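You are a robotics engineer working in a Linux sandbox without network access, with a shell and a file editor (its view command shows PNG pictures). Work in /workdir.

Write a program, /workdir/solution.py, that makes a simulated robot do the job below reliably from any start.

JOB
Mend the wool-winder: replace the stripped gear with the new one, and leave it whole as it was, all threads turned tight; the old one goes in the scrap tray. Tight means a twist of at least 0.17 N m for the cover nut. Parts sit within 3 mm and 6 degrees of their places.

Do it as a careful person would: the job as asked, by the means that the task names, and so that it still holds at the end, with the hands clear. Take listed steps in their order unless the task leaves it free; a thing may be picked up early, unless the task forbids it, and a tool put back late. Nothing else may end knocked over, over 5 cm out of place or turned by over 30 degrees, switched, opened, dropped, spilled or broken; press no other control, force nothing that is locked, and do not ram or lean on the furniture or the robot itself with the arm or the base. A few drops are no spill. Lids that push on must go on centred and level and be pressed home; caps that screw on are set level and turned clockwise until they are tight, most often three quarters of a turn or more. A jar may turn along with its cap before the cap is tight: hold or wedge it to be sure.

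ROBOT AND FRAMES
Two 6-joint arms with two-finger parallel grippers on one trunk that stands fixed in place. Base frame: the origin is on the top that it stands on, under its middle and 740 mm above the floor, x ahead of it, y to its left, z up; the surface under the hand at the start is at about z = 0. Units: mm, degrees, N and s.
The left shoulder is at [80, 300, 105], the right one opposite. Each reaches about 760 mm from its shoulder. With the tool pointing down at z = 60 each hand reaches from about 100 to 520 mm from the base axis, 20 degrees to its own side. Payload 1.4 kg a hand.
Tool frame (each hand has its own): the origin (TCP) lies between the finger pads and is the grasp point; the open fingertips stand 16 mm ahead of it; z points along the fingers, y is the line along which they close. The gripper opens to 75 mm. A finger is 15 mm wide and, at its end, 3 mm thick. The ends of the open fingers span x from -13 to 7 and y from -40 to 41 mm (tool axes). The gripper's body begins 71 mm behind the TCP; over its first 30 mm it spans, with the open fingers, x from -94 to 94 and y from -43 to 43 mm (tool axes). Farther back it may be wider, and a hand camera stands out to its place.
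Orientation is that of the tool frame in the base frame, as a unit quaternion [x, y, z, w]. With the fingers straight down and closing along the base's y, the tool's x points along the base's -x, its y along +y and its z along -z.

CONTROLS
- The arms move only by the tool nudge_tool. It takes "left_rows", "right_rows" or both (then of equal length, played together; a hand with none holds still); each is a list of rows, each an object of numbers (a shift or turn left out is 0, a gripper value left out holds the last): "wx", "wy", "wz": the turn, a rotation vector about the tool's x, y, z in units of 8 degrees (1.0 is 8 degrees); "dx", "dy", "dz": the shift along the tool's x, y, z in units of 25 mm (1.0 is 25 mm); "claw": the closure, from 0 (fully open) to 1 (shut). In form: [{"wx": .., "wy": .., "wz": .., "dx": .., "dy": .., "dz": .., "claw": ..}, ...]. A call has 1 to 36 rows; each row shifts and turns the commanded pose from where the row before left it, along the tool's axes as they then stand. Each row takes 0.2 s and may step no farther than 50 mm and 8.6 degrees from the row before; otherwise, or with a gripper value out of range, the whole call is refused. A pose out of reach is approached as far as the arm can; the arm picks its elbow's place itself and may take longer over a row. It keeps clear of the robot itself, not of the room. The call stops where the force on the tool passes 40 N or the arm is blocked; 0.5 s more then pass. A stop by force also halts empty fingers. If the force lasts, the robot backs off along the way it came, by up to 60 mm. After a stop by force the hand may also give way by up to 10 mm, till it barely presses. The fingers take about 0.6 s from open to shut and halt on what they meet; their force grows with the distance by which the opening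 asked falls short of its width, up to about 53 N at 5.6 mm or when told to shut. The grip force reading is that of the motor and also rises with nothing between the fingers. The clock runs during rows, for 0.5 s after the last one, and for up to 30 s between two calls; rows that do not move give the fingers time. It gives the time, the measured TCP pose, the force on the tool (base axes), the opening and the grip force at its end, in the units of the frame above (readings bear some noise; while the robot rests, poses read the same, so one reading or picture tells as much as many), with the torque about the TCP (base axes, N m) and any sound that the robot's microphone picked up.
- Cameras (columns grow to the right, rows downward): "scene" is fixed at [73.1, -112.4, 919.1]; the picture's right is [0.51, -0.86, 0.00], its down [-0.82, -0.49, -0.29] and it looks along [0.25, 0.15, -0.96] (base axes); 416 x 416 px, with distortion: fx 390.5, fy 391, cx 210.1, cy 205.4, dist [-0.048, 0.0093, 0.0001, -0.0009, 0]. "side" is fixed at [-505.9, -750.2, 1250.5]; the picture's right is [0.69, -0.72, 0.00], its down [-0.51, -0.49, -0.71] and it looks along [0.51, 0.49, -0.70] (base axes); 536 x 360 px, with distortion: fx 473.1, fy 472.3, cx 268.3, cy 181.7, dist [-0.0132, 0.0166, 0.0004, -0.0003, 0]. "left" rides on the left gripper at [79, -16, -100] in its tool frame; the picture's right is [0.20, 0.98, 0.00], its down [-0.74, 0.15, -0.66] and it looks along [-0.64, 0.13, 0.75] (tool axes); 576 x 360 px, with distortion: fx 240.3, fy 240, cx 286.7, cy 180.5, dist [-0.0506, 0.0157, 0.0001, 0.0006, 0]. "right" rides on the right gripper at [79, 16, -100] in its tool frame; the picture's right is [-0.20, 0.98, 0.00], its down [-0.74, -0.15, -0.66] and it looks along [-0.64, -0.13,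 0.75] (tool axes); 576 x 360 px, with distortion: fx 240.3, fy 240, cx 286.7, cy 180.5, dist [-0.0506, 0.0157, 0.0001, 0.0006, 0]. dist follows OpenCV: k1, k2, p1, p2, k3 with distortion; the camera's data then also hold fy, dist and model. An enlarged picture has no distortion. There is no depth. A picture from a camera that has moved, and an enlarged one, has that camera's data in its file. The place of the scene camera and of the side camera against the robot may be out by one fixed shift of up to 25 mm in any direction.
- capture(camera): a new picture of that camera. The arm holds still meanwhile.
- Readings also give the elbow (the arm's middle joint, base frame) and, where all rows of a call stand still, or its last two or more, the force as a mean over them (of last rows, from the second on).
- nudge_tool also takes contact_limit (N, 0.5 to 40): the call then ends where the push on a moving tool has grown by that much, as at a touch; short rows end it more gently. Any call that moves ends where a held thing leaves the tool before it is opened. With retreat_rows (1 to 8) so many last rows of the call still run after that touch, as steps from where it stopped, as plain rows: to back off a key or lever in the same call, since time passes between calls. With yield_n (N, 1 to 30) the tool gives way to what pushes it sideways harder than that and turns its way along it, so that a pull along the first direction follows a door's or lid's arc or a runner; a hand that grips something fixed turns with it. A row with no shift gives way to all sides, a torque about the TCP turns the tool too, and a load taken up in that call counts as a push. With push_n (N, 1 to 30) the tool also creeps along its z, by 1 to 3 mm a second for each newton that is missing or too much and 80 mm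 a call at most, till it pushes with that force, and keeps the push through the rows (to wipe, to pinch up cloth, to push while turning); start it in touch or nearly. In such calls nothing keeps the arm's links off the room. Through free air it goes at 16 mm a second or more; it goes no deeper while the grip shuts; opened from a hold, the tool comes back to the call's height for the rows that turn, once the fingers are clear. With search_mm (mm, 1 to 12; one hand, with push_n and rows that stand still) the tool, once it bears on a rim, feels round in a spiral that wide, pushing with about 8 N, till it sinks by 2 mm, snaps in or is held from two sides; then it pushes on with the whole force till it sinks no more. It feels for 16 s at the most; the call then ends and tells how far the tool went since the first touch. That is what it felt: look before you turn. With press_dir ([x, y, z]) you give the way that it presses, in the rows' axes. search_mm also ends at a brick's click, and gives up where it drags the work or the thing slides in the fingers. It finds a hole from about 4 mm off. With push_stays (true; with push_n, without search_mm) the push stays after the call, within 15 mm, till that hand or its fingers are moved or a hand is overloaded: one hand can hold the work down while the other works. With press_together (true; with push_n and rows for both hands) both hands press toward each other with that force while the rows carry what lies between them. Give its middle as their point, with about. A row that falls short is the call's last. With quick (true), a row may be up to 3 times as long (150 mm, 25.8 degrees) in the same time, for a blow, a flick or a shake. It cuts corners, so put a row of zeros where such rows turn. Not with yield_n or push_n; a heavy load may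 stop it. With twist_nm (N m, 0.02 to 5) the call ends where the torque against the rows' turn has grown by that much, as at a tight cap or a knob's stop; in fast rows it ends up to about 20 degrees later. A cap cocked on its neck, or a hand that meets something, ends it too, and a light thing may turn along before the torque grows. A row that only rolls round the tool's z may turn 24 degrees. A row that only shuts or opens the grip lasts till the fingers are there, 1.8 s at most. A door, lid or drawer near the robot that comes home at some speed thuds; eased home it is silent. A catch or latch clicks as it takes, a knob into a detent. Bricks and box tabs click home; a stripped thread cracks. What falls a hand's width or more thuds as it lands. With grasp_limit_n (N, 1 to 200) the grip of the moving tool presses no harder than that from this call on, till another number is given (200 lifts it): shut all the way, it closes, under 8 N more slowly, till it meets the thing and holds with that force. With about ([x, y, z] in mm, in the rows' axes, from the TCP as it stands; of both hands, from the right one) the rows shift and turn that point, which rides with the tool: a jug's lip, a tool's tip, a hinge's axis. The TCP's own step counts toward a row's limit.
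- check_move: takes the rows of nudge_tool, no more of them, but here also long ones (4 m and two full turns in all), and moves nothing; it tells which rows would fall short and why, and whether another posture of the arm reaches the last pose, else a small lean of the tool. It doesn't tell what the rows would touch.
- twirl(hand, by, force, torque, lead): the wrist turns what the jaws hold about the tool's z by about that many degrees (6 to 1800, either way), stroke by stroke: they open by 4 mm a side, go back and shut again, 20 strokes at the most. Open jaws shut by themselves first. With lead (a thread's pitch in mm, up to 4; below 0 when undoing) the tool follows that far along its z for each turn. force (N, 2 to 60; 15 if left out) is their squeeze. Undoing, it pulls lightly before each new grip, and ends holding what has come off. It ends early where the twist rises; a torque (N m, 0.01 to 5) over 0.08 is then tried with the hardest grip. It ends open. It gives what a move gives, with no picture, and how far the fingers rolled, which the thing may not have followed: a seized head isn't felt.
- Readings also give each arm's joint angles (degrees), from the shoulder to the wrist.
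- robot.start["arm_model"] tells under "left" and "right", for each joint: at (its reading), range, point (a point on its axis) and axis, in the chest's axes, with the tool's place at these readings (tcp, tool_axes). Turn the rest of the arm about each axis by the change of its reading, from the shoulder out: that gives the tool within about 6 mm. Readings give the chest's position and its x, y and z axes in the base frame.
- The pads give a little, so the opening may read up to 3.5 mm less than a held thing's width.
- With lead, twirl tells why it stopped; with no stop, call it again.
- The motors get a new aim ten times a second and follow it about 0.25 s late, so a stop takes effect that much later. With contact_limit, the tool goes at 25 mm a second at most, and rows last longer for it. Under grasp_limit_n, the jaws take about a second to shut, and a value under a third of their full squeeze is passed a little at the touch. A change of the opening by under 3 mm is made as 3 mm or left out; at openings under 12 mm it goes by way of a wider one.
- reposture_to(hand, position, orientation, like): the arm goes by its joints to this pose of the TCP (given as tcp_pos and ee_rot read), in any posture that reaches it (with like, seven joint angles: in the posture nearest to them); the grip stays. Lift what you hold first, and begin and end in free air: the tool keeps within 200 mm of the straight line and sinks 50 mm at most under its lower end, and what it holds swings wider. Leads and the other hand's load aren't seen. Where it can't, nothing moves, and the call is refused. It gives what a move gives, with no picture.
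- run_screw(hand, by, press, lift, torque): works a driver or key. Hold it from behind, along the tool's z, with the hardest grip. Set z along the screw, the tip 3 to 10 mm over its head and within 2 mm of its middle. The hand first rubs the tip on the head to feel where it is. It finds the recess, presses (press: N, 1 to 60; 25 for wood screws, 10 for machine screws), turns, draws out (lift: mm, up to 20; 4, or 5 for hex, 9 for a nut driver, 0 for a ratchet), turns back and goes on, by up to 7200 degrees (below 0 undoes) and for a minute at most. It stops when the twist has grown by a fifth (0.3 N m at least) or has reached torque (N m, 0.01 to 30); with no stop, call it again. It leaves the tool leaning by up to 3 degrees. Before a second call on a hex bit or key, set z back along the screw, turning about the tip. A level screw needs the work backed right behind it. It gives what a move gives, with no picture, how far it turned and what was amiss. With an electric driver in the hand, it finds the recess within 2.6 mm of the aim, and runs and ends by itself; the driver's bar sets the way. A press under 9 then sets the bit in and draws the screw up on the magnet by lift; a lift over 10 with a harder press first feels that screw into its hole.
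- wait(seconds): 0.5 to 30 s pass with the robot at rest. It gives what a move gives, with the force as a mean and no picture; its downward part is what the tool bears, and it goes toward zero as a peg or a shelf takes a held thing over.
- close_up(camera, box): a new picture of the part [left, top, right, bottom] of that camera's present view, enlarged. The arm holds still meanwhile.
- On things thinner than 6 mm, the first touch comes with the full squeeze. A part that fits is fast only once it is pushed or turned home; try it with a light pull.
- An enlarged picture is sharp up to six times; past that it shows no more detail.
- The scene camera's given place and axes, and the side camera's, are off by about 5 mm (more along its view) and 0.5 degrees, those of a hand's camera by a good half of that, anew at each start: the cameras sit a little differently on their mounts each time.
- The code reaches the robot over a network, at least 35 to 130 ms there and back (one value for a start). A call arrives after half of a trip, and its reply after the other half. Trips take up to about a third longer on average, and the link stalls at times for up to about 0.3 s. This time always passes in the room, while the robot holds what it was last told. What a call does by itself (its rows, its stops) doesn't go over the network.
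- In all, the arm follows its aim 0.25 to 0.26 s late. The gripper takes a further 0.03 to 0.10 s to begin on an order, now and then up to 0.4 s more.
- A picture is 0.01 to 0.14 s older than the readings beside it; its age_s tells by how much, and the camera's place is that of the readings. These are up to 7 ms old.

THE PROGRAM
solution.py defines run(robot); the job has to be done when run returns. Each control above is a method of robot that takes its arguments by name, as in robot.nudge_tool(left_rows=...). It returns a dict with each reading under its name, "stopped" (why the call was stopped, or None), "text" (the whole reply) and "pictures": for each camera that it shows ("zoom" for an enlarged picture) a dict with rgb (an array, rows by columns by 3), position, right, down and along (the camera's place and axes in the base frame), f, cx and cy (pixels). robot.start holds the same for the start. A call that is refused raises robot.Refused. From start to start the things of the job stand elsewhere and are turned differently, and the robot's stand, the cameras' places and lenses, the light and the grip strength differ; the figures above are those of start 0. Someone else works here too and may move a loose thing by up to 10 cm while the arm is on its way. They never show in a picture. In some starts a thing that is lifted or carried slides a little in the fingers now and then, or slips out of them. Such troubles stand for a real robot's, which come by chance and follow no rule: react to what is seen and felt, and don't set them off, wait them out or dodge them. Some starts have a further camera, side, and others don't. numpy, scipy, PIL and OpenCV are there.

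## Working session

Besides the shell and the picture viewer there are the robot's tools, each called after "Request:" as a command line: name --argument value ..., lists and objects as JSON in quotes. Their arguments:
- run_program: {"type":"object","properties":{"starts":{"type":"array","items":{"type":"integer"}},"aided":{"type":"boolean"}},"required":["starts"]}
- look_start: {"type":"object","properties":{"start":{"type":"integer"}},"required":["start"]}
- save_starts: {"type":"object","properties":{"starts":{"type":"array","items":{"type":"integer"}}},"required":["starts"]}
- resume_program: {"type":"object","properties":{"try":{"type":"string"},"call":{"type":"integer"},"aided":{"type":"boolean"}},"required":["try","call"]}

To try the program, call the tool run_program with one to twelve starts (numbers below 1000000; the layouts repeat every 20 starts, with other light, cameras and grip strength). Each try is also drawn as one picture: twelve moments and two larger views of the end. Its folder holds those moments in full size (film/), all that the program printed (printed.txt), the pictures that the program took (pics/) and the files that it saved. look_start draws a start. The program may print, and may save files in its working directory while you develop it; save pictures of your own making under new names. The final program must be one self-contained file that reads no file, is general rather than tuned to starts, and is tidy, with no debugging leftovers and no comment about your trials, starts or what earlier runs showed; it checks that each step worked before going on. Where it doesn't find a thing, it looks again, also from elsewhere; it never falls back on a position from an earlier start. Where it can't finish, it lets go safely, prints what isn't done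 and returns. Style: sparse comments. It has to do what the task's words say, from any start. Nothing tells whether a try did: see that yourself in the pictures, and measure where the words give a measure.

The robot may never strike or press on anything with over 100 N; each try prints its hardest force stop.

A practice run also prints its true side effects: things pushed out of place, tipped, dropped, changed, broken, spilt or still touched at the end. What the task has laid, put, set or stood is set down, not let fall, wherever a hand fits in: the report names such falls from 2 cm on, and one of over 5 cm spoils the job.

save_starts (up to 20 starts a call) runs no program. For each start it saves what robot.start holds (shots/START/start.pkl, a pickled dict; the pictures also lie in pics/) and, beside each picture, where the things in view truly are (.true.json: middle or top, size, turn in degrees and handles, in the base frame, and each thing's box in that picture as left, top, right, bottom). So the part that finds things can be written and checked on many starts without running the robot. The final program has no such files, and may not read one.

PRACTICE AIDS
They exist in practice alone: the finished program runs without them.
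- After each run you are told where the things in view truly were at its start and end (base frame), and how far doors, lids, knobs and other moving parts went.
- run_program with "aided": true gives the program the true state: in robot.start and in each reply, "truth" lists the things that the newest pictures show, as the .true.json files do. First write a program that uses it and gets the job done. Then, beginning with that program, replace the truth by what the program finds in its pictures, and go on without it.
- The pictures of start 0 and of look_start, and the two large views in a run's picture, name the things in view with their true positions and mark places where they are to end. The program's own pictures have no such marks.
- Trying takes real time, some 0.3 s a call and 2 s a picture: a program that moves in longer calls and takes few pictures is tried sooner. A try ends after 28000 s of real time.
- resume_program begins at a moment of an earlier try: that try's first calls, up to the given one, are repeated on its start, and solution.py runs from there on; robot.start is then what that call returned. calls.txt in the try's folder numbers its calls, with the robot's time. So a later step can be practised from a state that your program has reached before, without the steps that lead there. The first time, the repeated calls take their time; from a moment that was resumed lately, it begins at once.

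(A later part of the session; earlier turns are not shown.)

```bash
cd /workdir && cat src/e_arm.py src/f_hand.py
```

```text
# ---------------------------------------------------------------- arms

JOINTS = [0, 1, 3, 4, 5, 6]
STIFFNESS = np.array([375, 375, 375, 22, 15, 15])


def spin(axis, point, degrees):
    R = cv2.Rodrigues(axis * np.radians(degrees))[0]
    return frame(point - R @ point, R)


def downward(p, yaw):
    """The tool pointing down; at yaw 0 it closes along y and its camera is toward -x."""
    return frame(p, turn((0, 0, yaw)) @ np.diag([-1.0, 1, -1]))


def tool_yaw(T):
    return yaw_of(T @ downward((0, 0, 0), 0))


class Chain:
    def __init__(self, model, chest):
        self.axes = unit(np.array(model['axis'], float)[JOINTS])
        self.points = np.array(model['point'], float)[JOINTS] + chest
        self.home, self.limits = np.array(model['at'], float)[JOINTS], np.array(model['range'], float)[JOINTS]
        self.tool = frame(np.array(model['tcp']) + chest, Rotation.from_matrix(np.array(model['tool_axes']).T).as_matrix())

    def forward(self, q):
        T, axes, points = np.eye(4), [], []
        for axis, point, angle in zip(self.axes, self.points, q - self.home):
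            axes.append(T[:3, :3] @ axis)
            points.append(T[:3, :3] @ point + T[:3, 3])
            T = T @ spin(axis, point, angle)
        return T @ self.tool, np.array(axes), np.array(points)

    def solve(self, target, seed=None):
        """The joint angles for a pose, whatever their limits; None if it is out of reach."""
        if seed is None:
            reach = target[:2, 3] - self.points[0, :2]
            azimuth = np.degrees(np.arctan2(reach[1], reach[0]))
            roll = wrap(np.degrees(np.arctan2(-target[0, 1], target[1, 1])) - azimuth)
            seed = self.home + [azimuth * self.axes[0, 2], 0, 10, -10, 0, roll * np.sign(self.axes[5, 2])]
        q = np.array(seed, float)
        for _ in range(25):
            T, axes, points = self.forward(q)
            error = np.r_[target[:3, 3] - T[:3, 3], 150 * cv2.Rodrigues(target[:3, :3] @ T[:3, :3].T)[0][:, 0]]
            if norm(error) < 0.1:
                return q
            J = np.c_[np.cross(axes, T[:3, 3] - points), 150 * axes].T
            step = np.degrees(np.linalg.solve(J.T @ J + 20 * np.eye(6), J.T @ error))
            q += step * min(1, 25 / np.abs(step).max())
        return None

    def slack(self, q):
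        return float(np.minimum(q - self.limits[:, 0], self.limits[:, 1] - q).min())

    def bent(self, read, q, errors):
        """Where the tool is when it reads so. errors: 6 joint offsets, 3 sags, the tilt and height of the foot."""
        _, axes, points = self.forward(q)
        angles = errors[:6].copy()
        angles[1:4] += errors[6:9] * norm((points[5] - points[1:4])[:, :2], axis=1) / 300
        T = frame(points[0] + (0, 0, errors[11]), turn((errors[9], errors[10], 0))) @ frame(-points[0])
        for axis, point, angle in zip(axes, points, angles):
            T = T @ spin(axis, point, angle)
        return T @ read


class Belief:
    """A Kalman filter over both arms' errors, their cameras' seats and the winder's place on the board."""

    ARM = np.array([0.9, 0.6, 0.6, 2.2, 2.0, 2.2, 0.6, 0.6, 0.8, 0.3, 0.7, 2.0])
    SEAT = np.array([0.25, 0.2, 0.5, 0.3, 0.3, 0.3])
    NOISE = np.array([0.4, 0.4, 0.25, 0.08, 0.08, 0.1])

    def __init__(self):
        self.x = np.zeros(39)
        self.P = np.diag(np.r_[self.ARM, self.SEAT, self.ARM, self.SEAT, 50, 50, 10] ** 2)
        self.play = {}

    def winder(self, x=None):
        x = self.x if x is None else x
        return flat(x[36], x[37], 0, x[38])

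    def loosen(self, mm, degrees):
        self.P[36:, 36:] += np.diag([mm, mm, degrees]) ** 2

    def set_winder(self, T):
        self.x[36:] = T[0, 3], T[1, 3], yaw_of(T)
        self.loosen(30, 10)

    def tool(self, arm, read, q, x=None):
        x = self.x if x is None else x
        return frame(self.play.get(arm.name, 0)) @ arm.chain.bent(read, q, x[arm.slot:arm.slot + 12])

    def seat(self, arm, x=None):
        x = self.x if x is None else x
        return twist(x[arm.slot + 12:arm.slot + 18]) @ arm.camera_seat

    def update(self, arm, fit, centre):
        """Take in a sighting of the winder. What stays unexplained counts as play, till the next one."""
        pivot, first = frame(centre), arm.name not in self.play
        self.play[arm.name] = np.zeros(3)

        def miss(x):
            seen = self.tool(arm, arm.read, arm.q, x) @ self.seat(arm, x) @ fit.T
            return untwist(inv(self.winder(x) @ pivot) @ seen @ pivot)

        joints = np.arange(arm.slot, arm.slot + 6)
        self.P[joints, joints] += 0.015 ** 2
        gap = miss(self.x)
        H = np.array([miss(self.x + 0.01 * e) - gap for e in np.eye(39)]).T / 0.01
        noise = 2 * inv(fit.info) + np.diag(self.NOISE ** 2)
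        if not first and gap @ np.linalg.solve(H @ self.P @ H.T + noise, gap) > 40:
            self.loosen(10, 5)
        S = H @ self.P @ H.T + noise
        if gap @ np.linalg.solve(S, gap) > 40:
            S += 10 * noise
        gain = self.P @ H.T @ inv(S)
        self.x -= gain @ gap
        self.P -= gain @ S @ gain.T
        self.play[arm.name] = -self.winder()[:3, :3] @ (self.NOISE ** 2 * np.linalg.solve(noise, miss(self.x)))[:3]
        say('   winder', arm.name, '%.2f' % fit.match, fit.count, gap, 'play', self.play[arm.name], brief(self.winder()))


class Setback(Exception):
    """A step didn't work as planned."""


class Arm:
    """Takes and gives poses as the tool truly stands, so far as the belief knows it."""

    def __init__(self, robot, belief, name):
        self.robot, self.belief, self.name, self.slot = robot, belief, name, 18 * (name == 'right')
        self.chain = Chain(robot.start['arm_model'][name], np.array(robot.start['chest position']))
        self.foot = self.chain.points[0, :2]
        self.other, self.held, self.gripped, self.strain, self.heard = None, None, 0.0, None, ''
        self.note(robot.start)
        self.lens = View(robot.start['pictures'][name])
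        self.mount = self.camera_seat = inv(self.read) @ self.lens.T

    def note(self, reply):
        mine = {key[len(self.name) + 1:]: value for key, value in reply.items() if key.startswith(self.name + '_')}
        self.read = frame(mine['tcp_pos'], Rotation.from_quat(mine['ee_rot']).as_matrix())
        self.q, self.width = np.array(mine['joint angles'])[JOINTS], mine['grip_width']
        self.force, self.torque = np.array(mine.get('mean force', mine['force'])), np.array(mine['wrist_torque'])
        self.stopped = reply['stopped']
        self.heard += reply.get('heard') or ''
        if f'{self.name} hand' in (self.stopped or ''):
            self.strain = None

    def emptied(self):
        return self.held is not None and self.width < self.gripped - 4.5

    def pose(self):
        return self.belief.tool(self, self.read, self.q)

    def camera(self):
        return self.pose() @ self.belief.seat(self)

    def skin(self):
        return put(self.pose(), hand_skin(round(self.width)))

    def lowest(self, T, load=None):
        """The least height of the hand at a pose, and of a part that it holds."""
        points = [solid.points for solid in hand_solids(round(self.width))]
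        return put(T, np.vstack(points + ([put(load.T, load.skin)] if load else [])))[:, 2].min()

    def azimuth(self, p):
        return float(np.degrees(np.arctan2(p[1] - self.foot[1], p[0] - self.foot[0])))

    def off_shoulder(self, T, width):
        """How far the hand and its camera keep from the arm's own shoulder at a pose."""
        shoulder = put(inv(T) @ flat(*self.foot, 118, self.azimuth(put(T, (-44, 0, -150)))), (12, 0, 0))
        body = np.maximum(np.abs(shoulder - (-27, 0, -80)) - (17, width / 2, 6), 0)
        return min(norm(body) - 84, norm(shoulder - self.mount[:3, 3]) - 75)

    def slack(self, T, width):
        """How far, at a pose, the joints keep from their limits and the hand from the shoulder."""
        q, offsets = self.chain.solve(T), self.belief.x[self.slot:self.slot + 6]
        return -1.0 if q is None else min(self.chain.slack(q - offsets), self.off_shoulder(T, width))

    def leaned(self, T):
        """The pose, leaning outward as far as it has to for the wrist to get there."""
        outward = turn((0, 0, self.azimuth(T[:3, 3])))[:, 1]
        for lean in range(0, 60, 3):
            leaning = frame(T[:3, 3], turn(-lean * outward) @ T[:3, :3])
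            q = self.chain.solve(leaning)
            if q is not None and q[3] - self.belief.x[self.slot + 3] < self.chain.limits[3, 1] - 3:
                return leaning
        return T

    def line(self, A, B, mm=30.0, degrees=8.0):
        """Poses from A to B, swinging round the arm's foot and rolling the way that the wrist can."""
        def numbers(T):
            tilt = unit(np.cross((0, 0, -1), T[:3, 2])) * (180 - tilt_of(T))
            yaw = tool_yaw(frame(R=turn(-tilt)) @ T)
            azimuth = self.azimuth(T[:3, 3])
            return np.r_[azimuth, norm(T[:2, 3] - self.foot), T[2, 3], tilt[:2], azimuth + wrap(yaw - azimuth)]

        def pose(azimuth, radius, z, tilt_x, tilt_y, yaw):
            return frame(put(flat(*self.foot, z, azimuth), (radius, 0, 0)),
                         turn((tilt_x, tilt_y, 0)) @ downward((0, 0, 0), yaw)[:3, :3])

        a, b = numbers(A), numbers(B)
        count = int(max(norm((B - A)[:3, 3]) / mm, norm((b - a)[3:]) / degrees)) + 2
        steps = np.r_[0.5, np.ones(count - 2), 0.5]
        return [pose(*v) for v in a + np.outer(np.cumsum(steps) / steps.sum(), b - a)]

    def through(self, corners):
        return [T for A, B in zip(corners, corners[1:]) if norm(untwist(inv(A) @ B)) > 0.1 for T in self.line(A, B)]

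    def reading_for(self, T, q):
        read = T
        for _ in range(2):
            q = self.chain.solve(read, q)
            if q is None:
                raise Setback('a pose is out of reach')
            read = read @ inv(self.belief.tool(self, read, q)) @ T
        return read, q

    def bearing(self, T, force, at=(0, 0, 0)):
        """Where to aim the soft joints so that the tool, held at T, bears with this force at a point of its own."""
        q = self.chain.solve(T, self.q)
        reached, axes, points = self.chain.forward(q)
        torques = np.cross(axes, put(T, at) - points) @ force / 1000
        return self.chain.forward(q + np.degrees(torques / STIFFNESS))[0] @ inv(reached) @ T

    def nudge(self, rows, **options):
        for first in range(0, len(rows), 36):
            reply = self.robot.nudge_tool(**{self.name + '_rows': rows[first:first + 36]}, **options)
            self.note(reply)
            self.other.note(reply)
            if self.emptied():
                raise Setback(f'the {self.held.name} has slipped out')
            if self.stopped:
                return False
        return True

    def rows(self, poses, aim=None, split=True):
        """Rows through the poses, from where the tool is or else from where it was last aimed."""
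        last, q = (self.read, self.q) if aim is None else self.reading_for(aim, self.q)
        rows = []
        for T in poses:
            read, q = self.reading_for(T, q)
            step = untwist(inv(last) @ read) / (25, 25, 25, 8, 8, 8)
            count = int(split * max(norm(step[:3]) / 1.95, norm(step[3:]) / 1.07)) + 1
            rows += [dict(zip(('dx', 'dy', 'dz', 'wx', 'wy', 'wz'), map(float, step / count)))] * count
            last = read
        return rows

    def follow(self, poses, aim=None, **options):
        return self.nudge(self.rows(poses, aim), **options)

    def go(self, T, mm=30.0, aim=None, **options):
        return self.follow(self.line(self.pose() if aim is None else aim, T, mm), aim, **options)

    def bear(self, T, force, at=(0, 0, 0)):
        """Pull up, or with a force below 0 push down, keeping the pose T."""
        goal, aim = self.bearing(T, np.array([0.0, 0, force]), at), self.strain and self.strain[1]
        self.strain = T, goal
        self.go(goal, 1.5, aim)
        say('   bear', self.name, force, (self.pose() - T)[:3, 3], turn_of(self.pose() @ inv(T)), self.force, self.width)

    def relax(self):
        if self.strain:
            (T, aim), self.strain = self.strain, None
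            self.go(T, 1.5, aim)

    def lower(self, T, beyond):
        """Go down toward a pose, or that far beyond it, till something is met; gives the height over it."""
        height = np.inf
        for _ in range(4):
            met = not self.go(raised(T, -beyond), 1.2, contact_limit=5)
            height, before = (self.pose() - T)[2, 3], height
            say('   lower', (self.pose() - T)[:3, 3], turn_of(self.pose() @ inv(T)), self.force, met)
            if not met or height < 1 or before - height < 1:
                break
        return height

    def settle(self, T, within=0.4, tries=4):
        for _ in range(tries):
            miss = untwist(inv(T) @ self.pose())
            if norm(miss[:2]) < within and abs(miss[2]) < 1.5 and norm(miss[3:]) < 0.6:
                break
            self.follow([T])

    def jaws(self, width, force=200):
        self.nudge([{'claw': float(np.clip(1 - width / 75, 0, 1))}], grasp_limit_n=force)

    def look(self, spots=(), whole=True):
        """Pictures of the hand's camera: the whole view and an enlarged one of each (point, size) in it."""
        views = [View(self.robot.capture(camera=self.name)['pictures'][self.name])] if whole else []
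        back, size = inv(self.camera()), self.lens.size
        for point, mm in spots:
            P = put(back, point)
            uv = self.lens.project(P)
            if P[2] > 30 and self.lens.inside(uv, -20):
                half = size * np.clip(mm * self.lens.f / P[2] / size[1], 1 / 6, 0.7) / 2
                uv = np.clip(uv, half, size - half)
                box = [int(v) for v in np.r_[uv - half, uv + half]]
                views.append(View(self.robot.close_up(camera=self.name, box=box)['pictures']['zoom']))
        if views:
            self.read = views[-1].T @ inv(self.mount)
        return views

    def find_fingertips(self):
        """The camera's true seat, from the open fingertips in its view."""
        tool = self.pose()
        views = self.look([(put(tool, (0, side * self.width / 2, 6)), 50) for side in (-1, 1)])
        fit = Fit(views, fingertips(self.width), inv(self.camera_seat), [3, 3, 3, 0.3, 0.3, 0.3], (), (0, 0, 10))
        say('tips', '%.2f %.2f' % (fit.match_of(fit.solid == 0), fit.match_of(fit.solid == 1)), inv(fit.T)[:3, 3])
        found = min(fit.match_of(fit.solid == side) for side in (0, 1)) > 0.65
        if found:
            self.camera_seat = inv(fit.T)
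        return found
```

```bash
cd /workdir && cat src/g_bench.py
```

```text
# ---------------------------------------------------------------- the bench

class Part:
    """T is its pose in the frame of its holder: the winder, an arm or, with None, the bench.

    holds: the heights and widths at which it can be gripped, the usual one first. It goes onto a peg that ends
    at the height peg, and looks the same after a turn by period. It counts as lost till it is seen to rest well.
    """

    def __init__(self, name, solids, seat=np.eye(4), holds=((0, 0),), peg=0.0, period=360):
        self.name, self.solids, self.seat, self.holds, self.width = name, solids, seat, holds, holds[0][1]
        self.peg, self.period, self.holder, self.T, self.lost, self.fast = peg, period, 'winder', seat, False, False
        self.skin, self.hulls = skin_of(solids), [planes_of(solid.points) for solid in solids]
        self.height, self.half = self.skin[:, 2].max(), np.abs(self.skin[:, :2]).max(0)
        self.long, self.look = self.half[0] > 2 * self.half[1], solids[0].look
        self.yaws = (90, 270) if self.long else range(0, 360, 10)
        plain = [solid for solid in solids if solid.look == self.look]
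        self.chunks, body = [chunk for solid in plain for chunk in solid.chunks], skin_of(plain)
        inner, top = (0.85 * body + 0.15 * body.mean(0))[::len(body) // 50 + 1], body[0, 2]
        self.marks = [(self.look, True, inner), (self.look, False, outline(*self.half + 6 + top / 2, top / 2, 24))]

    def grasp(self, yaw, pitch=0, height=None):
        at = flat(HANDLE_X * self.long, 0, self.holds[0][0] if height is None else height, yaw)
        return at @ frame(R=turn((0, pitch, 0))) @ downward((0, 0, 10), 0)

    def standoff(self, grasp):
        """How far back from a grasp the fingertips are clear of the part."""
        return max(26, 24 - put(inv(grasp), self.skin)[:, 2].min())


class Bench:
    """Where everything is, and the looks that keep it known."""

    def __init__(self, robot):
        self.robot, self.belief = robot, Belief()
        self.left, self.right = self.arms = [Arm(robot, self.belief, name) for name in ('left', 'right')]
        self.left.other, self.right.other = self.right, self.left
        self.base, self.tray = Part('base', BASE), Part('scrap tray', TRAY)
        self.cover = Part('cover', COVER, flat(np.mean(STUD_X), 0, COVER_FOOT), [(12.5, 9.5)], HUB_TOP)
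        self.nuts = [Part('cover nut', NUT, flat(x, 0, NUT_FOOT), [(11, 24), (7, 24)], STUD_TOP, 36) for x in STUD_X]
        self.wheel = Part('hand wheel', WHEEL, flat(DRIVE_X, 0, 46.4), [(7.5, 53.5)], HUB_TOP)
        self.cone = Part('cone', CONE, flat(SPINDLE_X, 0, 46.4), [(38, 30)], HUB_TOP)
        self.old, self.new = (Part(name, solids, flat(IDLER_X, 0, 20, 7.5), [(17.6, 15.5), (8, 35)], PIN_TOP, 15)
                              for name, solids in (('stripped gear', OLD_GEAR), ('new gear', NEW_GEAR)))
        self.parts = [self.base, self.cover, *self.nuts, self.wheel, self.cone, self.old, self.new, self.tray]
        self.new.holder = self.tray.holder = None
        self.board, self.leeway = flat(0, 0, -999), 0

    def pose_of(self, part):
        if part.holder is None:
            return part.T
        return (self.belief.winder() if part.holder == 'winder' else part.holder.pose()) @ part.T

    def middle_of(self, part):
        return put(self.pose_of(part), (0, 0, part.height / 2))

    def assign(self, part, holder, T=None):
        """Note the part's holder, and its pose in the base frame if that has changed."""
        T = self.pose_of(part) if T is None else T
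        for arm in self.arms:
            arm.held = part if arm is holder else None if arm.held is part else arm.held
        part.holder, part.T = holder, np.eye(4)
        part.T = inv(self.pose_of(part)) @ T

    def off_seat(self, part):
        """How far a part is beside its seat and over it, and how much it leans."""
        T = inv(self.belief.winder() @ part.seat) @ self.pose_of(part)
        beside = norm(T[:2, 3]) + part.long * part.half[0] * abs(T[1, 0])
        return beside, T[2, 3], tilt_of(T)

    def seated(self, part):
        beside, over, lean = self.off_seat(part)
        say('   seat %.1f %.1f %.1f' % (beside, over, lean))
        return max(beside, over) < 2.8 and lean < 4

    def on_peg(self, part):
        beside, over, lean = self.off_seat(part)
        return beside < 6 and lean < 12 and part.seat[2, 3] + over < part.peg - 0.5

    def in_tray(self, part):
        T = inv(self.tray.T) @ self.pose_of(part)
        return part.holder is None and (np.abs(put(T, part.skin)) < (50, 42.5, 30)).all()

    def on_board(self, points):
        return (np.abs(put(inv(self.board), points)[..., :2]) < (372, 142)).all(-1)

    def obstacles(self, arm, skip=(), other_hand=True):
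        points = [put(self.pose_of(part), part.skin) for part in self.parts
                  if part not in skip and part.holder is not arm]
        points += [arm.other.skin()] * other_hand
        return np.vstack(points + [put(self.board, LEAFLET + (0, self.leeway, 0))])

    @staticmethod
    def clearance(points, poses, width, load=None, most=20.0):
        """How near the hand, and a part that it holds, comes to the points."""
        hulls, least = [solid.pieces[0] for solid in hand_solids(round(width))], most
        for T in poses:
            local = (points - T[:3, 3]) @ T[:3, :3]
            near = local[local[:, 2] < 16 + most]
            near = near[(np.abs(near[:, :2]) < (100 + most, 70 + most)).all(1)]
            least = min(least, gap_to(hulls, near))
            if load:
                near = put(inv(load.T), local)
                least = min(least, gap_to(load.hulls, near[near[:, 2] > -most]))
        return least

    def screens(self, camera, parts):
        """All that may hide the parts from a camera, in that camera's frame."""
        back = inv(camera)
        found = [(solid, back @ self.pose_of(part)) for part in self.parts if part not in parts
                 for solid in part.solids]
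        return found + [(solid, back @ arm.pose()) for arm in self.arms for solid in finger_solids(round(arm.width))]

    def fit_winder(self, arm, rough=False):
        """The winder's fit in the hand's camera or None, the point where it is surest, and the whole view."""
        winder = self.belief.winder()
        parts = [part for part in self.parts if part.holder == 'winder']
        solids = [(solid, part.T) for part in parts for solid in part.solids]
        centre = np.clip(put(inv(winder), arm.pose()[:3, 3]), (-110, -40, 40), (110, 40, 40))
        views = arm.look([(put(winder, (x, 0, 30)), 100) for x in (-95, -10, 85)])
        screens, fits = self.screens(arm.camera(), parts), []
        for span in (0, 20, 130)[rough:]:
            guess = inv(arm.camera()) @ winder
            if span:
                found, _ = search(views[0], arm.camera(), MARKS['base'], 0, winder[:2, 3], (span, span),
                                  yaw_of(winder) + np.linspace(-1, 1, 13) * (6 + span / 4), 3 + span / 20)
                guess = Fit(views[:1], solids, inv(arm.camera()) @ found, [10, 10, 10, 5, 5, 5], screens, centre,
                            (16, 8, 3)).T
            fits.append(Fit(views, solids, guess, [3, 3, 3, 1, 1, 1], screens, centre, (5, 2, 1)))
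            if fits[-1].match > 0.6:
                break
        fit = max(fits, key=lambda fit: fit.match + 0.03 * (fit is fits[0]))
        say('   winder tries' * (len(fits) > 1), ['%.2f' % f.match for f in fits], fit.count, skip=len(fits) < 2)
        return fit if fit.match > 0.45 and fit.count > 150 else None, centre, views[0]

    def sight_winder(self, arm, rough=False):
        """Bring the belief up to date from the hand's camera; False if that doesn't show the winder."""
        fit, centre, view = self.fit_winder(arm, rough)
        if fit:
            self.belief.update(arm, fit, centre)
            self.look_round(arm, view)
        return fit is not None

    def sight(self, arm, part, sigma=(3, 3, 3, 0.7, 0.7, 5)):
        """Bring a part's pose up to date from enlarged views; False if it isn't near where it was thought."""
        T, middle = self.pose_of(part), part.height / 2
        spots = [(x, 0, 5) for x in (-80, 0, 80)] if part.long else [(0, 0, middle)]
        views = arm.look([(put(T, spot), 10 + 2 * np.hypot(part.half[1], middle)) for spot in spots], False)
        solids, screens = [(solid, np.eye(4)) for solid in part.solids], self.screens(arm.camera(), [part])
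        intact, phases = 0.72 if part is self.old else 1, [0]
        if part.period < 360:
            phases += [-part.period / 3, part.period / 3]
        elif part is self.wheel and part.lost:
            phases = range(0, 360, 20)

        def best(offsets, sigma, reaches):
            guesses = [inv(arm.camera()) @ T @ twist(v) @ flat(0, 0, 0, yaw) for v, yaw in product(offsets, phases)]
            fits = [Fit(views, solids, guess, sigma, screens, (0, 0, middle), reaches[first:])
                    for guess, first in product(guesses, range(1 + part.long))]
            return max(fits, key=lambda fit: fit.match + 0.03 * (fit is fits[0]))

        fit = best(np.zeros((1, 6)), sigma, (4, 1.8, 0.8))
        if fit.match < 0.66 * intact:
            offsets = 4 * np.vstack([np.eye(6)[:4], -np.eye(6)[:4]])
            wide = best(offsets, np.maximum(sigma, (4, 4, 3, 3, 3, 4)), (6, 2.5, 0.8))
            say('   wide %.2f %.2f' % (fit.match, wide.match))
            fit = wide if wide.match > fit.match + 0.1 else fit
        say('   sight', self.robot.n, part.name, '%.2f' % fit.match, fit.count, untwist(inv(T) @ arm.camera() @ fit.T), brief(arm.camera() @ fit.T))
        keep_fit(self, arm, part, fit)
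        seen = fit.match > 0.45 * intact and fit.count > 15
        if seen:
            self.assign(part, part.holder, arm.camera() @ fit.T)
        return seen

    def marks_near(self, arm, part, view, span):
        yaws = yaw_of(part.T) + (np.linspace(-1, 1, 13) * (6 + span / 3) if part.long else np.zeros(1))
        return search(view, arm.camera(), part.marks, BOARD_TOP * self.on_board(part.T[:3, 3]), part.T[:2, 3],
                      (span, span), yaws, 4, self.screens(arm.camera(), [part]))

    def spot(self, arm, part, view, span):
        """Seek a loose part in the hand's view, that far round its last place."""
        last, (part.T, score) = part.T, self.marks_near(arm, part, view, span)
        say('   spot', part.name, span, '%.2f' % score, brief(part.T), 'was', brief(last))
        if score > 0.25 and self.sight(arm, part, (5, 5, 5, 1, 1, 8)):
            return True
        part.T = last
        return False

    def look_round(self, arm, view):
        """Seek anew the loose parts that the view ought to show and doesn't."""
        for part in self.parts:
            if part.holder is None and not part.lost and part is not self.tray:
                P = put(inv(arm.camera()) @ part.T, [(0, 0, part.height / 2)])
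                if (P[0, 2] > 50 and view.inside(view.project(P), 25)[0]
                        and not any(hidden(solid, inv(T)[:3, 3], put(inv(T), P), 8)[0]
                                    for solid, T in self.screens(arm.camera(), [part]))
                        and self.marks_near(arm, part, view, 8)[1] < 0.2):
                    self.spot(arm, part, view, 120)

    def sheet(self, view, camera, part, point):
        """A view made ready for seeking a part's shape. Pale parts have much the colour of the table."""
        colours = colour_map(view, part.look, self.screens(camera, [part]))
        if part.look in ('cream', 'white', 'metal'):
            rays = view.rays(np.indices(view.size).T.reshape(-1, 2)) @ camera[:3, :3].T
            spots = camera[:3, 3] + rays * (BOARD_TOP - camera[2, 3]) / np.minimum(rays[:, 2:], -0.01)
            colours[~self.on_board(spots).reshape(colours.shape)] = 0.3
        return Sheet(view, camera, colours, point, part.half[1] / 10)
```

```bash
cd /workdir && cat src/h_handling.py
```

```text
# ---------------------------------------------------------------- handling

class Handling(Bench):
    """Ways, grasps and free places, and taking up and setting down."""

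    def __init__(self, robot):
        super().__init__(robot)
        self.headroom, self.blocked = 0, []

    def way(self, arm, start, goal):
        """Poses of a way that goes up as little as clears everything, across and down."""
        points = self.obstacles(arm)
        least = max(T[2, 3] + max(0, 24 + self.headroom - arm.lowest(T, arm.held)) for T in (start, goal))
        if not arm.held and norm((goal - start)[:2, 3]) > 60:
            least = max(least, 110)
        for height, aside in product(np.arange(least, 260, 8), (0, 90)):
            ends = []
            for T in (start, goal):
                over = arm.leaned(raised(T, height - T[2, 3]))
                if aside and norm((T - arm.other.pose())[:3, 3]) < 250:
                    ends.append([raised(T, 20), arm.leaned(frame((0, aside * np.sign(arm.foot[1]), 20)) @ over)])
                else:
                    ends.append([T, over])
            first, last = ends[0][1], ends[1][1]
            across = arm.line(first, last, 12)
            if (min(arm.off_shoulder(T, arm.width) for T in across) > 0
                    and self.clearance(points, across, arm.width, arm.held, 40) > 7 + self.headroom / 2
                    and all(self.clearance(arm.other.skin() if A is start or A is goal else points, arm.line(A, B, 12),
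                                           arm.width, arm.held) > 4 for A, B in ends)):
                if arm.held and not aside and not self.headroom:
                    low = self.sagging(arm, [first] + arm.line(first, last, 20), points, start, goal)
                    return arm.through([start, low[0]]) + low[1:] + arm.through([low[-1], goal])
                return arm.through([start, *ends[0], *ends[1][::-1], goal])
        raise Setback('there is no free way')

    def sagging(self, arm, poses, points, start, goal):
        """The poses of a carry, each as low as is clear, with gentle slopes between them."""
        needs = []
        for T in poses:
            while (arm.lowest(T, arm.held) > 30 and arm.off_shoulder(raised(T, -6), arm.width) > 8
                   and self.clearance(points, [raised(T, -6)], arm.width, arm.held) > 16):
                T = raised(T, -6)
            needs.append(T[2, 3])
        needs[0], needs[-1] = max(needs[0], start[2, 3]), max(needs[-1], goal[2, 3])
        spots = np.array([T[:2, 3] for T in poses])
        heights = (needs - 0.7 * np.maximum(norm(spots[:, None] - spots, axis=2) - 20, 0)).max(1)
        return [raised(T, z - T[2, 3]) for T, z in zip(poses, heights)]

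    def travel(self, arm, goal):
        start = arm.pose()
        near = norm((goal - start)[:2, 3]) < 15 and norm(turn_of(inv(start) @ goal)) < 10
        poses = arm.line(start, goal) if near else self.way(arm, start, goal)
        if not arm.follow([arm.leaned(T) for T in poses[:-1]] + [goal]) or norm((arm.pose() - goal)[:3, 3]) > 12:
            self.headroom = 20
            raise Setback('the hand was stopped on its way')

    def rest(self, arm, inward=False):
        side, (x, y, yaw) = np.sign(arm.foot[1]), (270, 150, -35) if inward else (210, 490, 50)
        self.travel(arm, downward((x, side * y, 150 + 10 * inward), side * yaw))

    def make_way_for(self, arm):
        if abs(arm.other.pose()[1, 3]) < 470 or arm.other.pose()[2, 3] < 140:
            self.rest(arm.other)

    def viewpoints(self, arm, point, back, z, rolls):
        points = self.obstacles(arm, other_hand=False)
        poses = [downward(put(flat(point[0], point[1], z, yaw), (-back, 0, 0)), yaw)
                 for yaw in arm.azimuth(point) + np.array(rolls)]
        return [T for T in map(arm.leaned, poses) if norm(T[:2, 3] - arm.foot) > 110 and arm.slack(T, arm.width) > 2
                and self.clearance(points, [T], arm.width, arm.held) > 6]

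    @staticmethod
    def reaches(arm, T):
        return 100 < norm(T[:2, 3] - arm.foot) < 465

    @staticmethod
    def opening(width):
        return min(75, width + (14 if width < 20 else 20))

    def ease(self, arm, T, width, points):
        """How well the open hand gets to a pose and back from it: 1 with room to spare, below 0 not at all."""
        room = self.clearance(points, [backed(T, mm) for mm in (0, 12, 25)], self.opening(width))
        slack = min(arm.slack(raised(T, mm), self.opening(width)) for mm in (0, 20))
        return min(1, (room - 1.5) / 8, (slack - 2) / 6)

    def easiest(self, arm, part, options):
        """Of the options, each with the tool's poses that it calls for, those that serve, the best first."""
        points, found = self.obstacles(arm, [part]), []
        for option, poses in options:
            ease = min(self.ease(arm, T, part.width, points) for T in poses)
            roll = max(abs(wrap(tool_yaw(T) - arm.azimuth(T[:3, 3]))) for T in poses)
            if ease > 0:
                found.append((ease - roll / 1000, option))
        if not found:
            part.lost = part.holder is not arm
            raise Setback(f'the hand has no room at the {part.name}')
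        return [option for _, option in sorted(found, key=lambda item: -item[0])]

    def grasps(self, arm, part, places):
        """The grasps, in the part's frame, that serve at all these poses of it."""
        return self.easiest(arm, part, [(grasp, [T @ grasp for T in places]) for grasp in map(part.grasp, part.yaws)])

    def free_places(self, part, near, more, users):
        """Poses where the part stands clear of all else and in the users' reach, the handiest first.

        They lie on the board or, for the parts that show up on wood, on the table just beyond its left end.
        """
        def cells(points):
            index = np.clip(np.round(points[..., 1::-1] / 4 + (37, 130)), 0, (74, 225)).astype(int)
            return index[..., 0], index[..., 1]

        back, surface, empty = inv(self.board), np.zeros((75, 226), np.uint8), np.ones((75, 226), np.uint8)
        surface[4:-4, 39:-4] = 1
        surface[4:-4, 1:35] = part in (self.wheel, self.cover, *self.nuts)
        for other, T in [(other, self.pose_of(other)) for other in self.parts if other is not part] + list(more):
            empty[cells(put(back @ T, other.skin))] = 0
        inside, free = (4 * cv2.distanceTransform(area, cv2.DIST_L2, 5) for area in (surface, empty))
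        spots = np.array([(x, y, -BOARD_TOP * (x < -370)) for x in range(-504, 361, 12) for y in range(-132, 133, 12)])
        radii = np.array([norm(put(self.board, spots)[:, :2] - user.foot, axis=1) for user in users])
        in_reach = ((radii > 170) & (radii < 458)).all(0)
        spots, stretch = spots[in_reach], np.maximum(radii.max(0)[in_reach] - 420, 0)
        rim, found = part.skin[part.skin[:, 2] < 3][::3], []
        wanted = {self.cone: 65, self.cover: 25}.get(part, 40)
        for swing in range(-90, 91, 15) if part.long else [0]:
            yaw = yaw_of(back @ self.pose_of(part)) + swing
            under = cells(spots[:, None] + rim @ turn((0, 0, yaw)).T)
            room, edge = free[under].min(1), inside[under].min(1)
            cost = norm(put(self.board, spots)[:, :2] - near, axis=1) + 6 * np.maximum(wanted - room, 0)
            cost += 4 * (np.maximum(25 - edge, 0) + stretch) - spots[:, 2] * (40 if part.long else 10) + abs(swing) / 3
            found += [(cost[k], self.board @ flat(*spots[k], yaw)) for k in np.flatnonzero((room > 14) & (edge > 5))]
        return [T for _, T in sorted(found, key=lambda item: item[0])]

    def roomy_place(self, part, near, users, kept):
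        """The handiest free place at which each user's hand has room, or None."""
        points = [np.vstack([self.obstacles(arm, [part], False)] + [put(T, other.skin) for other, T in kept])
                  for arm in users]
        may_turn = part.period < 360 or (part.lost and not part.long)

        def handiest(arm, around, T):
            grasp, width = (inv(part.T), arm.gripped) if part.holder is arm else (part.grasp(90), part.width)
            turns = [arm.azimuth(T[:3, 3]) + roll - tool_yaw(T @ grasp) for roll in (0, 70, -70)]
            options = [T @ flat(0, 0, 0, yaw) for yaw in turns] if may_turn else [T]
            return max(((self.ease(arm, P @ grasp, width, around), P) for P in options), key=lambda item: item[0])

        best, best_ease = None, 0
        for rank, T in enumerate(self.free_places(part, near, kept, users)):
            found = [handiest(arm, around, T) for arm, around in zip(users, points)]
            if min(ease for ease, _ in found) > best_ease:
                best, best_ease = found[0][1], min(ease for ease, _ in found)
            if best_ease > max(0, 0.999 - rank / 100):
                break
        return best

    def parking(self, arm, shared=False):
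        """A place for what the arm holds that leaves room for the cover and for passing the gears between the arms."""
        part, kept = arm.held, list(self.blocked)
        if tilt_of(part.T) < 160:
            return self.righting(arm)
        if not shared and part not in (self.old, self.new) and self.new.holder != 'winder':
            place = self.roomy_place(self.new, (250, -40), self.arms, kept)
            kept += [(self.wheel, place)] * (place is not None)
        if self.cover.holder == self.old.holder == 'winder':
            place = self.roomy_place(self.cover, self.belief.winder()[:2, 3], [self.left], kept)
            kept += [(self.cover, place)] * (place is not None)
        for count in range(len(kept), -1, -1):
            place = self.roomy_place(part, self.pose_of(part)[:2, 3], [arm] + [arm.other] * shared, kept[:count])
            if place is not None:
                return place
        raise Setback(f'there is no room for the {part.name}')

    def righting(self, arm):
        """A place for a part that is held askew: upright if the hand can lean so far, else on its side."""
        part, points, options = arm.held, self.obstacles(arm), []
        for pitch in range(-54, 55, 3):
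            T = frame(R=turn((0, pitch, 0))) @ downward((0, 0, 0), 0)
            body, tilt = put(T @ part.T, part.skin), tilt_of(T @ part.T)
            T = frame(-np.r_[body.mean(0)[:2], body[:, 2].min()]) @ T
            if arm.lowest(T) > 2.5:
                options.append((tilt if tilt < 30 else 30 + abs(tilt - 92), T))
        near = arm.foot + 290 * unit(arm.pose()[:2, 3] - arm.foot)
        places = self.free_places(part, near, self.blocked, [arm])[:150:8]
        for (cost, T), place, roll in product(sorted(options, key=lambda item: item[0]), places, (0, 60, -60, 95, -95)):
            tool = flat(*place[:3, 3], arm.azimuth(place[:3, 3]) + roll) @ T
            outward = (tool @ part.T)[:2, 2] @ unit(place[:2, 3] - arm.foot)
            if ((cost < 30 or outward < 0.2) and self.clearance(points, [tool], arm.width, part) > 14
                    and self.ease(arm, tool, arm.gripped, points) > 0.6):
                say('   righting', cost, roll, brief(tool), 'part tilt %.0f' % tilt_of(tool @ part.T))
                return tool @ part.T
        raise Setback(f'there is no room for the {part.name}')

    def locate(self, arm, part):
        arm.jaws(75)
        for T in self.viewpoints(arm, part.T[:3, 3], 40, 130, (0, 60, -60, 105, -105))[:2]:
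            self.travel(arm, T)
            view = arm.look()[0]
            if self.spot(arm, part, view, 16) or self.spot(arm, part, view, 130):
                return self.look_round(arm, view)
        part.lost = True
        raise Setback(f'the {part.name} is not to be seen')

    def approach(self, arm, part, grasp, width):
        """Bring the open fingers round a part, by sight."""
        arm.jaws(self.opening(width))
        for _ in range(2):
            thought = self.pose_of(part)
            self.travel(arm, arm.leaned(backed(thought @ grasp, part.standoff(grasp))))
            if part.lost:
                self.sight(arm, part, (3, 3, 3, 4, 4, 5))
            elif not (self.sight_winder(arm) if part.holder == 'winder' else self.sight(arm, part)):
                raise Setback(f'the {part.name} is not where it was')
            if norm((self.pose_of(part) - thought)[:3, 3]) < 6:
                break
        T = self.pose_of(part) @ grasp
        self.travel(arm, arm.leaned(backed(T, part.standoff(grasp) - 5)))
        for _ in range(3):
            arm.go(T, 4, contact_limit=8)
            if (arm.pose() - T)[2, 3] < 3:
                break
        else:
            part.lost = True
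            raise Setback(f'the hand does not get down to the {part.name}')
        if not arm.stopped:
            arm.settle(T)
        say('   at grasp', untwist(inv(T) @ arm.pose()), arm.force)

    @staticmethod
    def grip(arm, part, width, force):
        arm.jaws(0, force)
        arm.gripped = arm.width
        if abs(arm.width - width) > 3.5:
            say('   width', arm.width)
            part.lost = True
            raise Setback(f'the fingers have missed the {part.name}')

    def seize(self, arm, part, grasp, width=None):
        self.approach(arm, part, grasp, width or part.width)
        self.grip(arm, part, width or part.width, 40)
        self.assign(part, arm)
        part.T[1, 3] -= put(part.T, grasp[:3, 3])[1]

    def sight_held(self, arm):
        return self.sight(arm, arm.held, (1.2, 1.2, 1.2, 1, 1, 4)) or self.sight(arm, arm.held, (5, 5, 5, 8, 8, 8))

    def check_grip(self, arm):
        if not self.sight_held(arm):
            self.headroom = 20
            raise Setback(f'the {arm.held.name} has shifted in the fingers')

    @staticmethod
    def lift(arm, mm):
        """Raise the hand gently; if something holds it back, it returns."""
        start = arm.pose()
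        if any(arm.go(arm.leaned(raised(start, mm)), 2, contact_limit=8) for _ in range(3)):
            return True
        arm.go(start, 2)
        return False

    def pick_up(self, arm, part, place=None):
        """Take a loose part; if it lies too far off, the other arm fetches it first."""
        if not self.reaches(arm, part.T):
            if not self.reaches(arm.other, part.T):
                part.lost = True
                raise Setback(f'the {part.name} is out of reach')
            self.pick_up(arm.other, part)
            self.set_down(arm.other, self.parking(arm.other, True))
        self.make_way_for(arm)
        self.locate(arm, part)
        if not self.reaches(arm, part.T) and self.reaches(arm.other, part.T):
            raise Setback(f'the {part.name} lies too far off')
        self.seize(arm, part, self.grasps(arm, part, [part.T] + [place] * (place is not None))[0])
        arm.go(raised(arm.pose(), 16))
        self.check_grip(arm)

    def let_go(self, arm, holder):
        part, grasp = arm.held, inv(arm.held.T)
        self.assign(part, holder)
        part.lost, self.blocked = True, []
        arm.jaws(self.opening(arm.gripped))
        arm.go(arm.leaned(backed(arm.pose(), part.standoff(grasp))))

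    def set_down(self, arm, place):
        part = arm.held
        self.blocked.append((part, place))
        self.travel(arm, raised(place @ inv(part.T), 18 + self.headroom))
        unsure = not self.sight_held(arm)
        T = place @ inv(part.T)
        self.travel(arm, raised(T, 11 + self.headroom))
        if not -11 < arm.lower(T, 14) < 9 + 15 * unsure:
            raise Setback(f'the {part.name} does not come to stand at its place')
        self.let_go(arm, None)
        if not self.sight(arm, part) or tilt_of(part.T) > 8:
            raise Setback(f'the {part.name} does not stand upright yet')
        part.lost = False
        tell(self, part.name, cam=arm.name)

    def offer(self, arm, seat):
        """Bring the held part square over its peg, by sight; gives the tool's pose for its seat."""
        part = arm.held
        for height in [HUB_TOP + 12] + [part.peg + 2.5] * 4:
            over = raised(seat, height - seat[2, 3])
            goal = arm.leaned(self.belief.winder() @ over @ inv(part.T))
            self.travel(arm, goal)
            arm.settle(goal, 0.3)
            if not self.sight_winder(arm):
                raise Setback('the winder is not to be seen')
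            self.check_grip(arm)
            miss = untwist(inv(self.belief.winder() @ over) @ self.pose_of(part))
            say('   offer', height, miss)
            if height < HUB_TOP + 12 and norm(miss[:2]) + np.radians(abs(miss[5])) * part.half[0] / 2 < 0.7:
                break
        return self.belief.winder() @ seat @ inv(part.T)

    def slip_on(self, arm, seat):
        """Lower the held part onto its peg, trying anew if it lands on the peg's end; gives the tool's pose for its seat."""
        part = arm.held
        for _ in range(3):
            T = self.offer(arm, seat)
            if arm.lower(T, 2) < part.peg - seat[2, 3] - 1.5:
                return T
        raise Setback(f'the {part.name} does not go onto its peg')
```

```bash
cd /workdir && cat src/h_seeking.py
```

```text
# ---------------------------------------------------------------- seeking and recovering

class Seeking(Handling):
    """Finding things anew, and putting right what has gone wrong."""

    def __init__(self, robot):
        super().__init__(robot)
        self.scene_shift = None

    def scene(self, inward=False):
        """The scene camera's view with the arms swung out, or in, and that camera's pose."""
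        for arm in self.arms:
            self.rest(arm, inward)
        view = View(self.robot.capture(camera='scene')['pictures']['scene'])
        return view, view.T if self.scene_shift is None else self.scene_shift @ view.T

    def survey(self, marks, z, yaws, step, scene=None):
        T, score = search(*(scene or self.scene()), marks, z, self.board[:2, 3], (190, 400), yaws, step)
        say('   survey %.2f' % score, brief(T))
        return T

    def find_winder(self):
        arm = self.left
        for afresh in (False, True):
            if afresh:
                yaws = yaw_of(self.belief.winder()) + np.arange(-60, 61, 10)
                self.belief.set_winder(self.survey(MARKS['base'], 0, yaws, 12))
            self.make_way_for(arm)
            for T in self.viewpoints(arm, self.belief.winder()[:3, 3], 40, 155, (0, 45, -45))[:2]:
                self.travel(arm, T)
                if self.sight_winder(arm, afresh):
                    return
        raise Setback('the winder is not to be seen')

    def seen_on_peg(self, part):
        arm, last, seat = self.left, self.pose_of(part), self.belief.winder() @ part.seat
        if norm((last - seat)[:2, 3]) < 40:
            guess = flat(*seat[:3, 3] + (0, 0, 2), yaw_of(seat if part.long else last))
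            self.assign(part, 'winder', guess)
            arm.jaws(75)
            for T in self.viewpoints(arm, seat[:3, 3], 10, seat[2, 3] + part.height + 40, (0, 60, -60, 100, -100))[:2]:
                self.travel(arm, T)
                if self.sight_winder(arm) and self.sight(arm, part, (1.5, 1.5, 4, 2, 2, 4)) and self.on_peg(part):
                    return True
        self.assign(part, None, last)
        return False

    def twin_at(self, part, point):
        """Whether another part of the same shape is known to be there."""
        return any(norm((self.middle_of(other) - point)[:2]) < 20 for other in self.parts
                   if other is not part and not other.lost and other.holds == part.holds)

    def candidates(self, part, scene):
        """Points where the scene camera shows something like the part, the likeliest first."""
        sheet, found = self.sheet(*scene, part, self.board[:3, 3]), []
        turns = attitudes([0], 20, range(0, 180, 10)) if part.long else attitudes((0, 95), 20)
        for x, y in product(range(-480, 481, 80), range(-170, 151, 80)):
            middle = put(self.board, (x, y, 25))
            score, _, spot = match_shape([sheet], part.chunks, turns, middle, (40, 40, 24), 4, BOARD_TOP, 45)[0]
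            if not self.twin_at(part, spot) and min(norm(spot[:2] - arm.foot) for arm in self.arms) > 65:
                found.append((score - max(0, norm(spot[:2] - part.T[:2, 3]) - 150) / 700, spot))
        say('   candidates', [('%.2f' % s, p) for s, p in sorted(found, key=lambda item: -item[0])[:4]])
        return [spot for _, spot in sorted(found, key=lambda item: -item[0])[:4]]

    def examine(self, part, point):
        """How well the part's shape shows near a point, seen from three sides, its pose there and the arm used."""
        arm = min(self.arms, key=lambda arm: max(norm(point[:2] - arm.foot), 420))
        self.make_way_for(arm)
        arm.jaws(75)
        sheets = []
        for T in (self.viewpoints(arm, point, 55, 135, (0, 85, -85, 45, -45, 110, -110))
                  + self.viewpoints(arm, point, 120, 135, (40, -40, 0)))[:3]:
            self.travel(arm, T)
            views = arm.look([] if part.long else [(point, 80 + np.hypot(2 * part.half[1], part.height))], part.long)
            sheets += [self.sheet(view, arm.camera(), part, point) for view in views]
        keep_sheets(self, part, point, sheets)
        if len(sheets) < 2:
            return 0, part.T, arm
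        return *self.likeliest_pose(part, point, sheets), arm

    def likeliest_pose(self, part, point, sheets):
        ground, step = BOARD_TOP * self.on_board(point), part.half[1] / 6
        yaws = yaw_of(part.T) + np.arange(-80, 91, 10) if part.long else [yaw_of(part.T)]
        top = 180 if part in (self.cone, self.old, self.new) else 30 if part.long else 90
        turns, found = attitudes(range(0, top + 1, 30), 30, yaws), []
        middle = np.r_[point[:2], ground + 36]
        for score, T, spot in match_shape(sheets, part.chunks, turns, middle, (36, 36, 36), step, ground, 60)[:4]:
            for degrees in (12, 8, 5, 3):
                turns = [T[:3, :3] @ turn(degrees * np.array(v))
                         for v in product((0, -1, 1), (0, -1, 1), (0, -0.5, 0.5) if part.long else [0])]
                score, T, spot = match_shape(sheets, part.chunks, turns, spot, (9, 9, 9), step / 2, ground, 60)[0]
            found.append((score, T))
        say('   shapes', [('%.2f' % s, brief(T), '%.0f' % tilt_of(T)) for s, T in found])
        return max(found, key=lambda item: item[0])

    def find(self, part):
        last, tried = part.T, []
        for inward in (False, True):
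            for point in self.candidates(part, self.scene(inward)) + [self.middle_of(part)]:
                if all(norm((point - other)[:2]) > 25 for other in tried):
                    tried.append(point)
                    score, T, arm = self.examine(part, point)
                    part.T = T @ self.reversal(part) if part in self.nuts and T[:3, 2] @ last[:3, 2] < 0 else T
                    if (score > 0.55 and not self.twin_at(part, self.middle_of(part))
                            and (self.sight(arm, part, (3, 3, 3, 4, 4, 5)) or score > 0.9)):
                        return
                    part.T = last
        raise Setback(f'the {part.name} is nowhere to be seen')

    @staticmethod
    def reversal(part):
        return frame((0, 0, part.height), turn((180, 0, 0)))

    def tell_ends(self, arm, part):
        """A nut has much the same shape both ways up, but only its lower end has a hole."""
        T = inv(arm.camera()) @ self.pose_of(part)
        facing = unit(inv(T)[:3, 3] - (0, 0, part.height / 2))[2]
        if part in self.nuts and abs(facing) > 0.4:
            view = arm.look([(self.middle_of(part), 40)])[-1]
            centre, rim = (np.median(view.sample(view.project(put(T, ring(radius, part.height * (facing > 0))))[None]))
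                           for radius in (1.2, 6.5))
            say('   ends', facing, centre, rim)
            if (centre < 0.7 * rim) == (facing > 0):
                part.T = part.T @ self.reversal(part)

    def any_grasp(self, part):
        """An arm, a grasp and its width for a part that lies anyhow, as near along its axis as can be; or None."""
        ground = BOARD_TOP * self.on_board(part.T[:3, 3])
        options = [(abs(pitch), part.grasp(yaw, pitch, height), width)
                   for (height, width), yaw, pitch in product(part.holds, part.yaws, range(-135, 136, 5))]
        if part in self.nuts:
            options += [(150, flat(0, 0, part.height / 2, yaw) @ frame(R=turn((side, 0, 0))) @ downward((0, 0, 10), 0),
                         part.height) for yaw, side in product(part.yaws, (-90, 90))]
        options = [(cost + 0.3 * (180 - tilt_of(part.T @ grasp)) + 20 * abs((part.T @ grasp)[2, 1]), grasp, width)
                   for cost, grasp, width in options if tilt_of(part.T @ grasp) > 126]
        points, found = [self.obstacles(arm, [part], False) for arm in self.arms], []
        for cost, grasp, width in sorted(options, key=lambda item: item[0]):
            if found and cost > min(item[0] for item in found):
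                break
            T = part.T @ grasp
            hand = put(T, np.vstack([solid.points for solid in hand_solids(round(self.opening(width)))]))
            if hand[:, 2].min() > ground + 1 and self.clearance(part.skin, [grasp], width + 6) > 0.3:
                for arm, around in zip(self.arms, points):
                    ease = self.ease(arm, T, width, around) if norm(T[:2, 3] - arm.foot) > 100 else 0
                    if ease > 0:
                        found.append((cost + 10 * (1 - ease) + 2 * (arm is self.right), arm, grasp, width))
        return min(found, key=lambda item: item[0])[1:] if found else None

    def fetch(self, part):
        """Take up a part as it lies and stand it at a free place. If it lies far off, the leaflet is farther still."""
        self.leeway = np.clip(put(inv(self.board) @ part.T, part.skin)[:, 1].max() + 15 - LEAFLET[0, 1], 0, 60)
        found = self.any_grasp(part)
        if found is None and tilt_of(part.T) < 8:
            return
        if found is None:
            raise Setback(f'the hands have no room at the {part.name}')
        arm, grasp, width = found
        say('   fetch', arm.name, 'pitch %.0f' % (180 - tilt_of(grasp)), brief(part.T @ grasp), width)
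        self.make_way_for(arm)
        self.seize(arm, part, grasp, width)
        if not self.lift(arm, 20):
            self.let_go(arm, None)
            raise Setback(f'the {part.name} is caught')
        if self.sight_held(arm):
            self.tell_ends(arm, part)
        self.set_down(arm, self.parking(arm))
        self.tell_ends(arm, part)
        part.lost = tilt_of(part.T) > 90
        if part.lost:
            raise Setback(f'the {part.name} stands upside down')
        if part is self.cone:
            part.T = flat(*part.T[:3, 3], yaw_of(self.belief.winder()))

    def retrieve(self, part):
        """Find a lost part and, unless it is on its peg or scrapped, fetch it."""
        if not self.seen_on_peg(part):
            self.find(part)
            tell(self, part.name)
            if self.on_peg(part):
                self.assign(part, 'winder')
            elif not (part is self.old and self.in_tray(part)):
                self.fetch(part)
        part.lost = False

    def free_hands(self):
        for arm in self.arms:
            part = arm.held
            if arm.emptied():
                T = self.pose_of(part)
                self.assign(part, None, flat(*T[:2, 3], BOARD_TOP, yaw_of(T)))
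                part.lost, self.blocked = True, []
            arm.relax()
            if arm.held and self.on_peg(part):
                self.let_go(arm, 'winder')
                continue
            if not arm.held and arm.width > 5:
                arm.jaws(min(75, arm.width + 10))
            rise = np.clip(150 - arm.pose()[2, 3], 0, 10 if arm.held else 25)
            arm.go(arm.leaned(raised(arm.pose(), rise)), 3, contact_limit=10)
        for arm in self.arms:
            if arm.held:
                self.make_way_for(arm)
                self.set_down(arm, self.parking(arm))

    def recover(self):
        self.free_hands()
        if self.scene_shift is not None:
            self.find_winder()
        for part in self.parts:
            if part.lost:
                self.retrieve(part)
```

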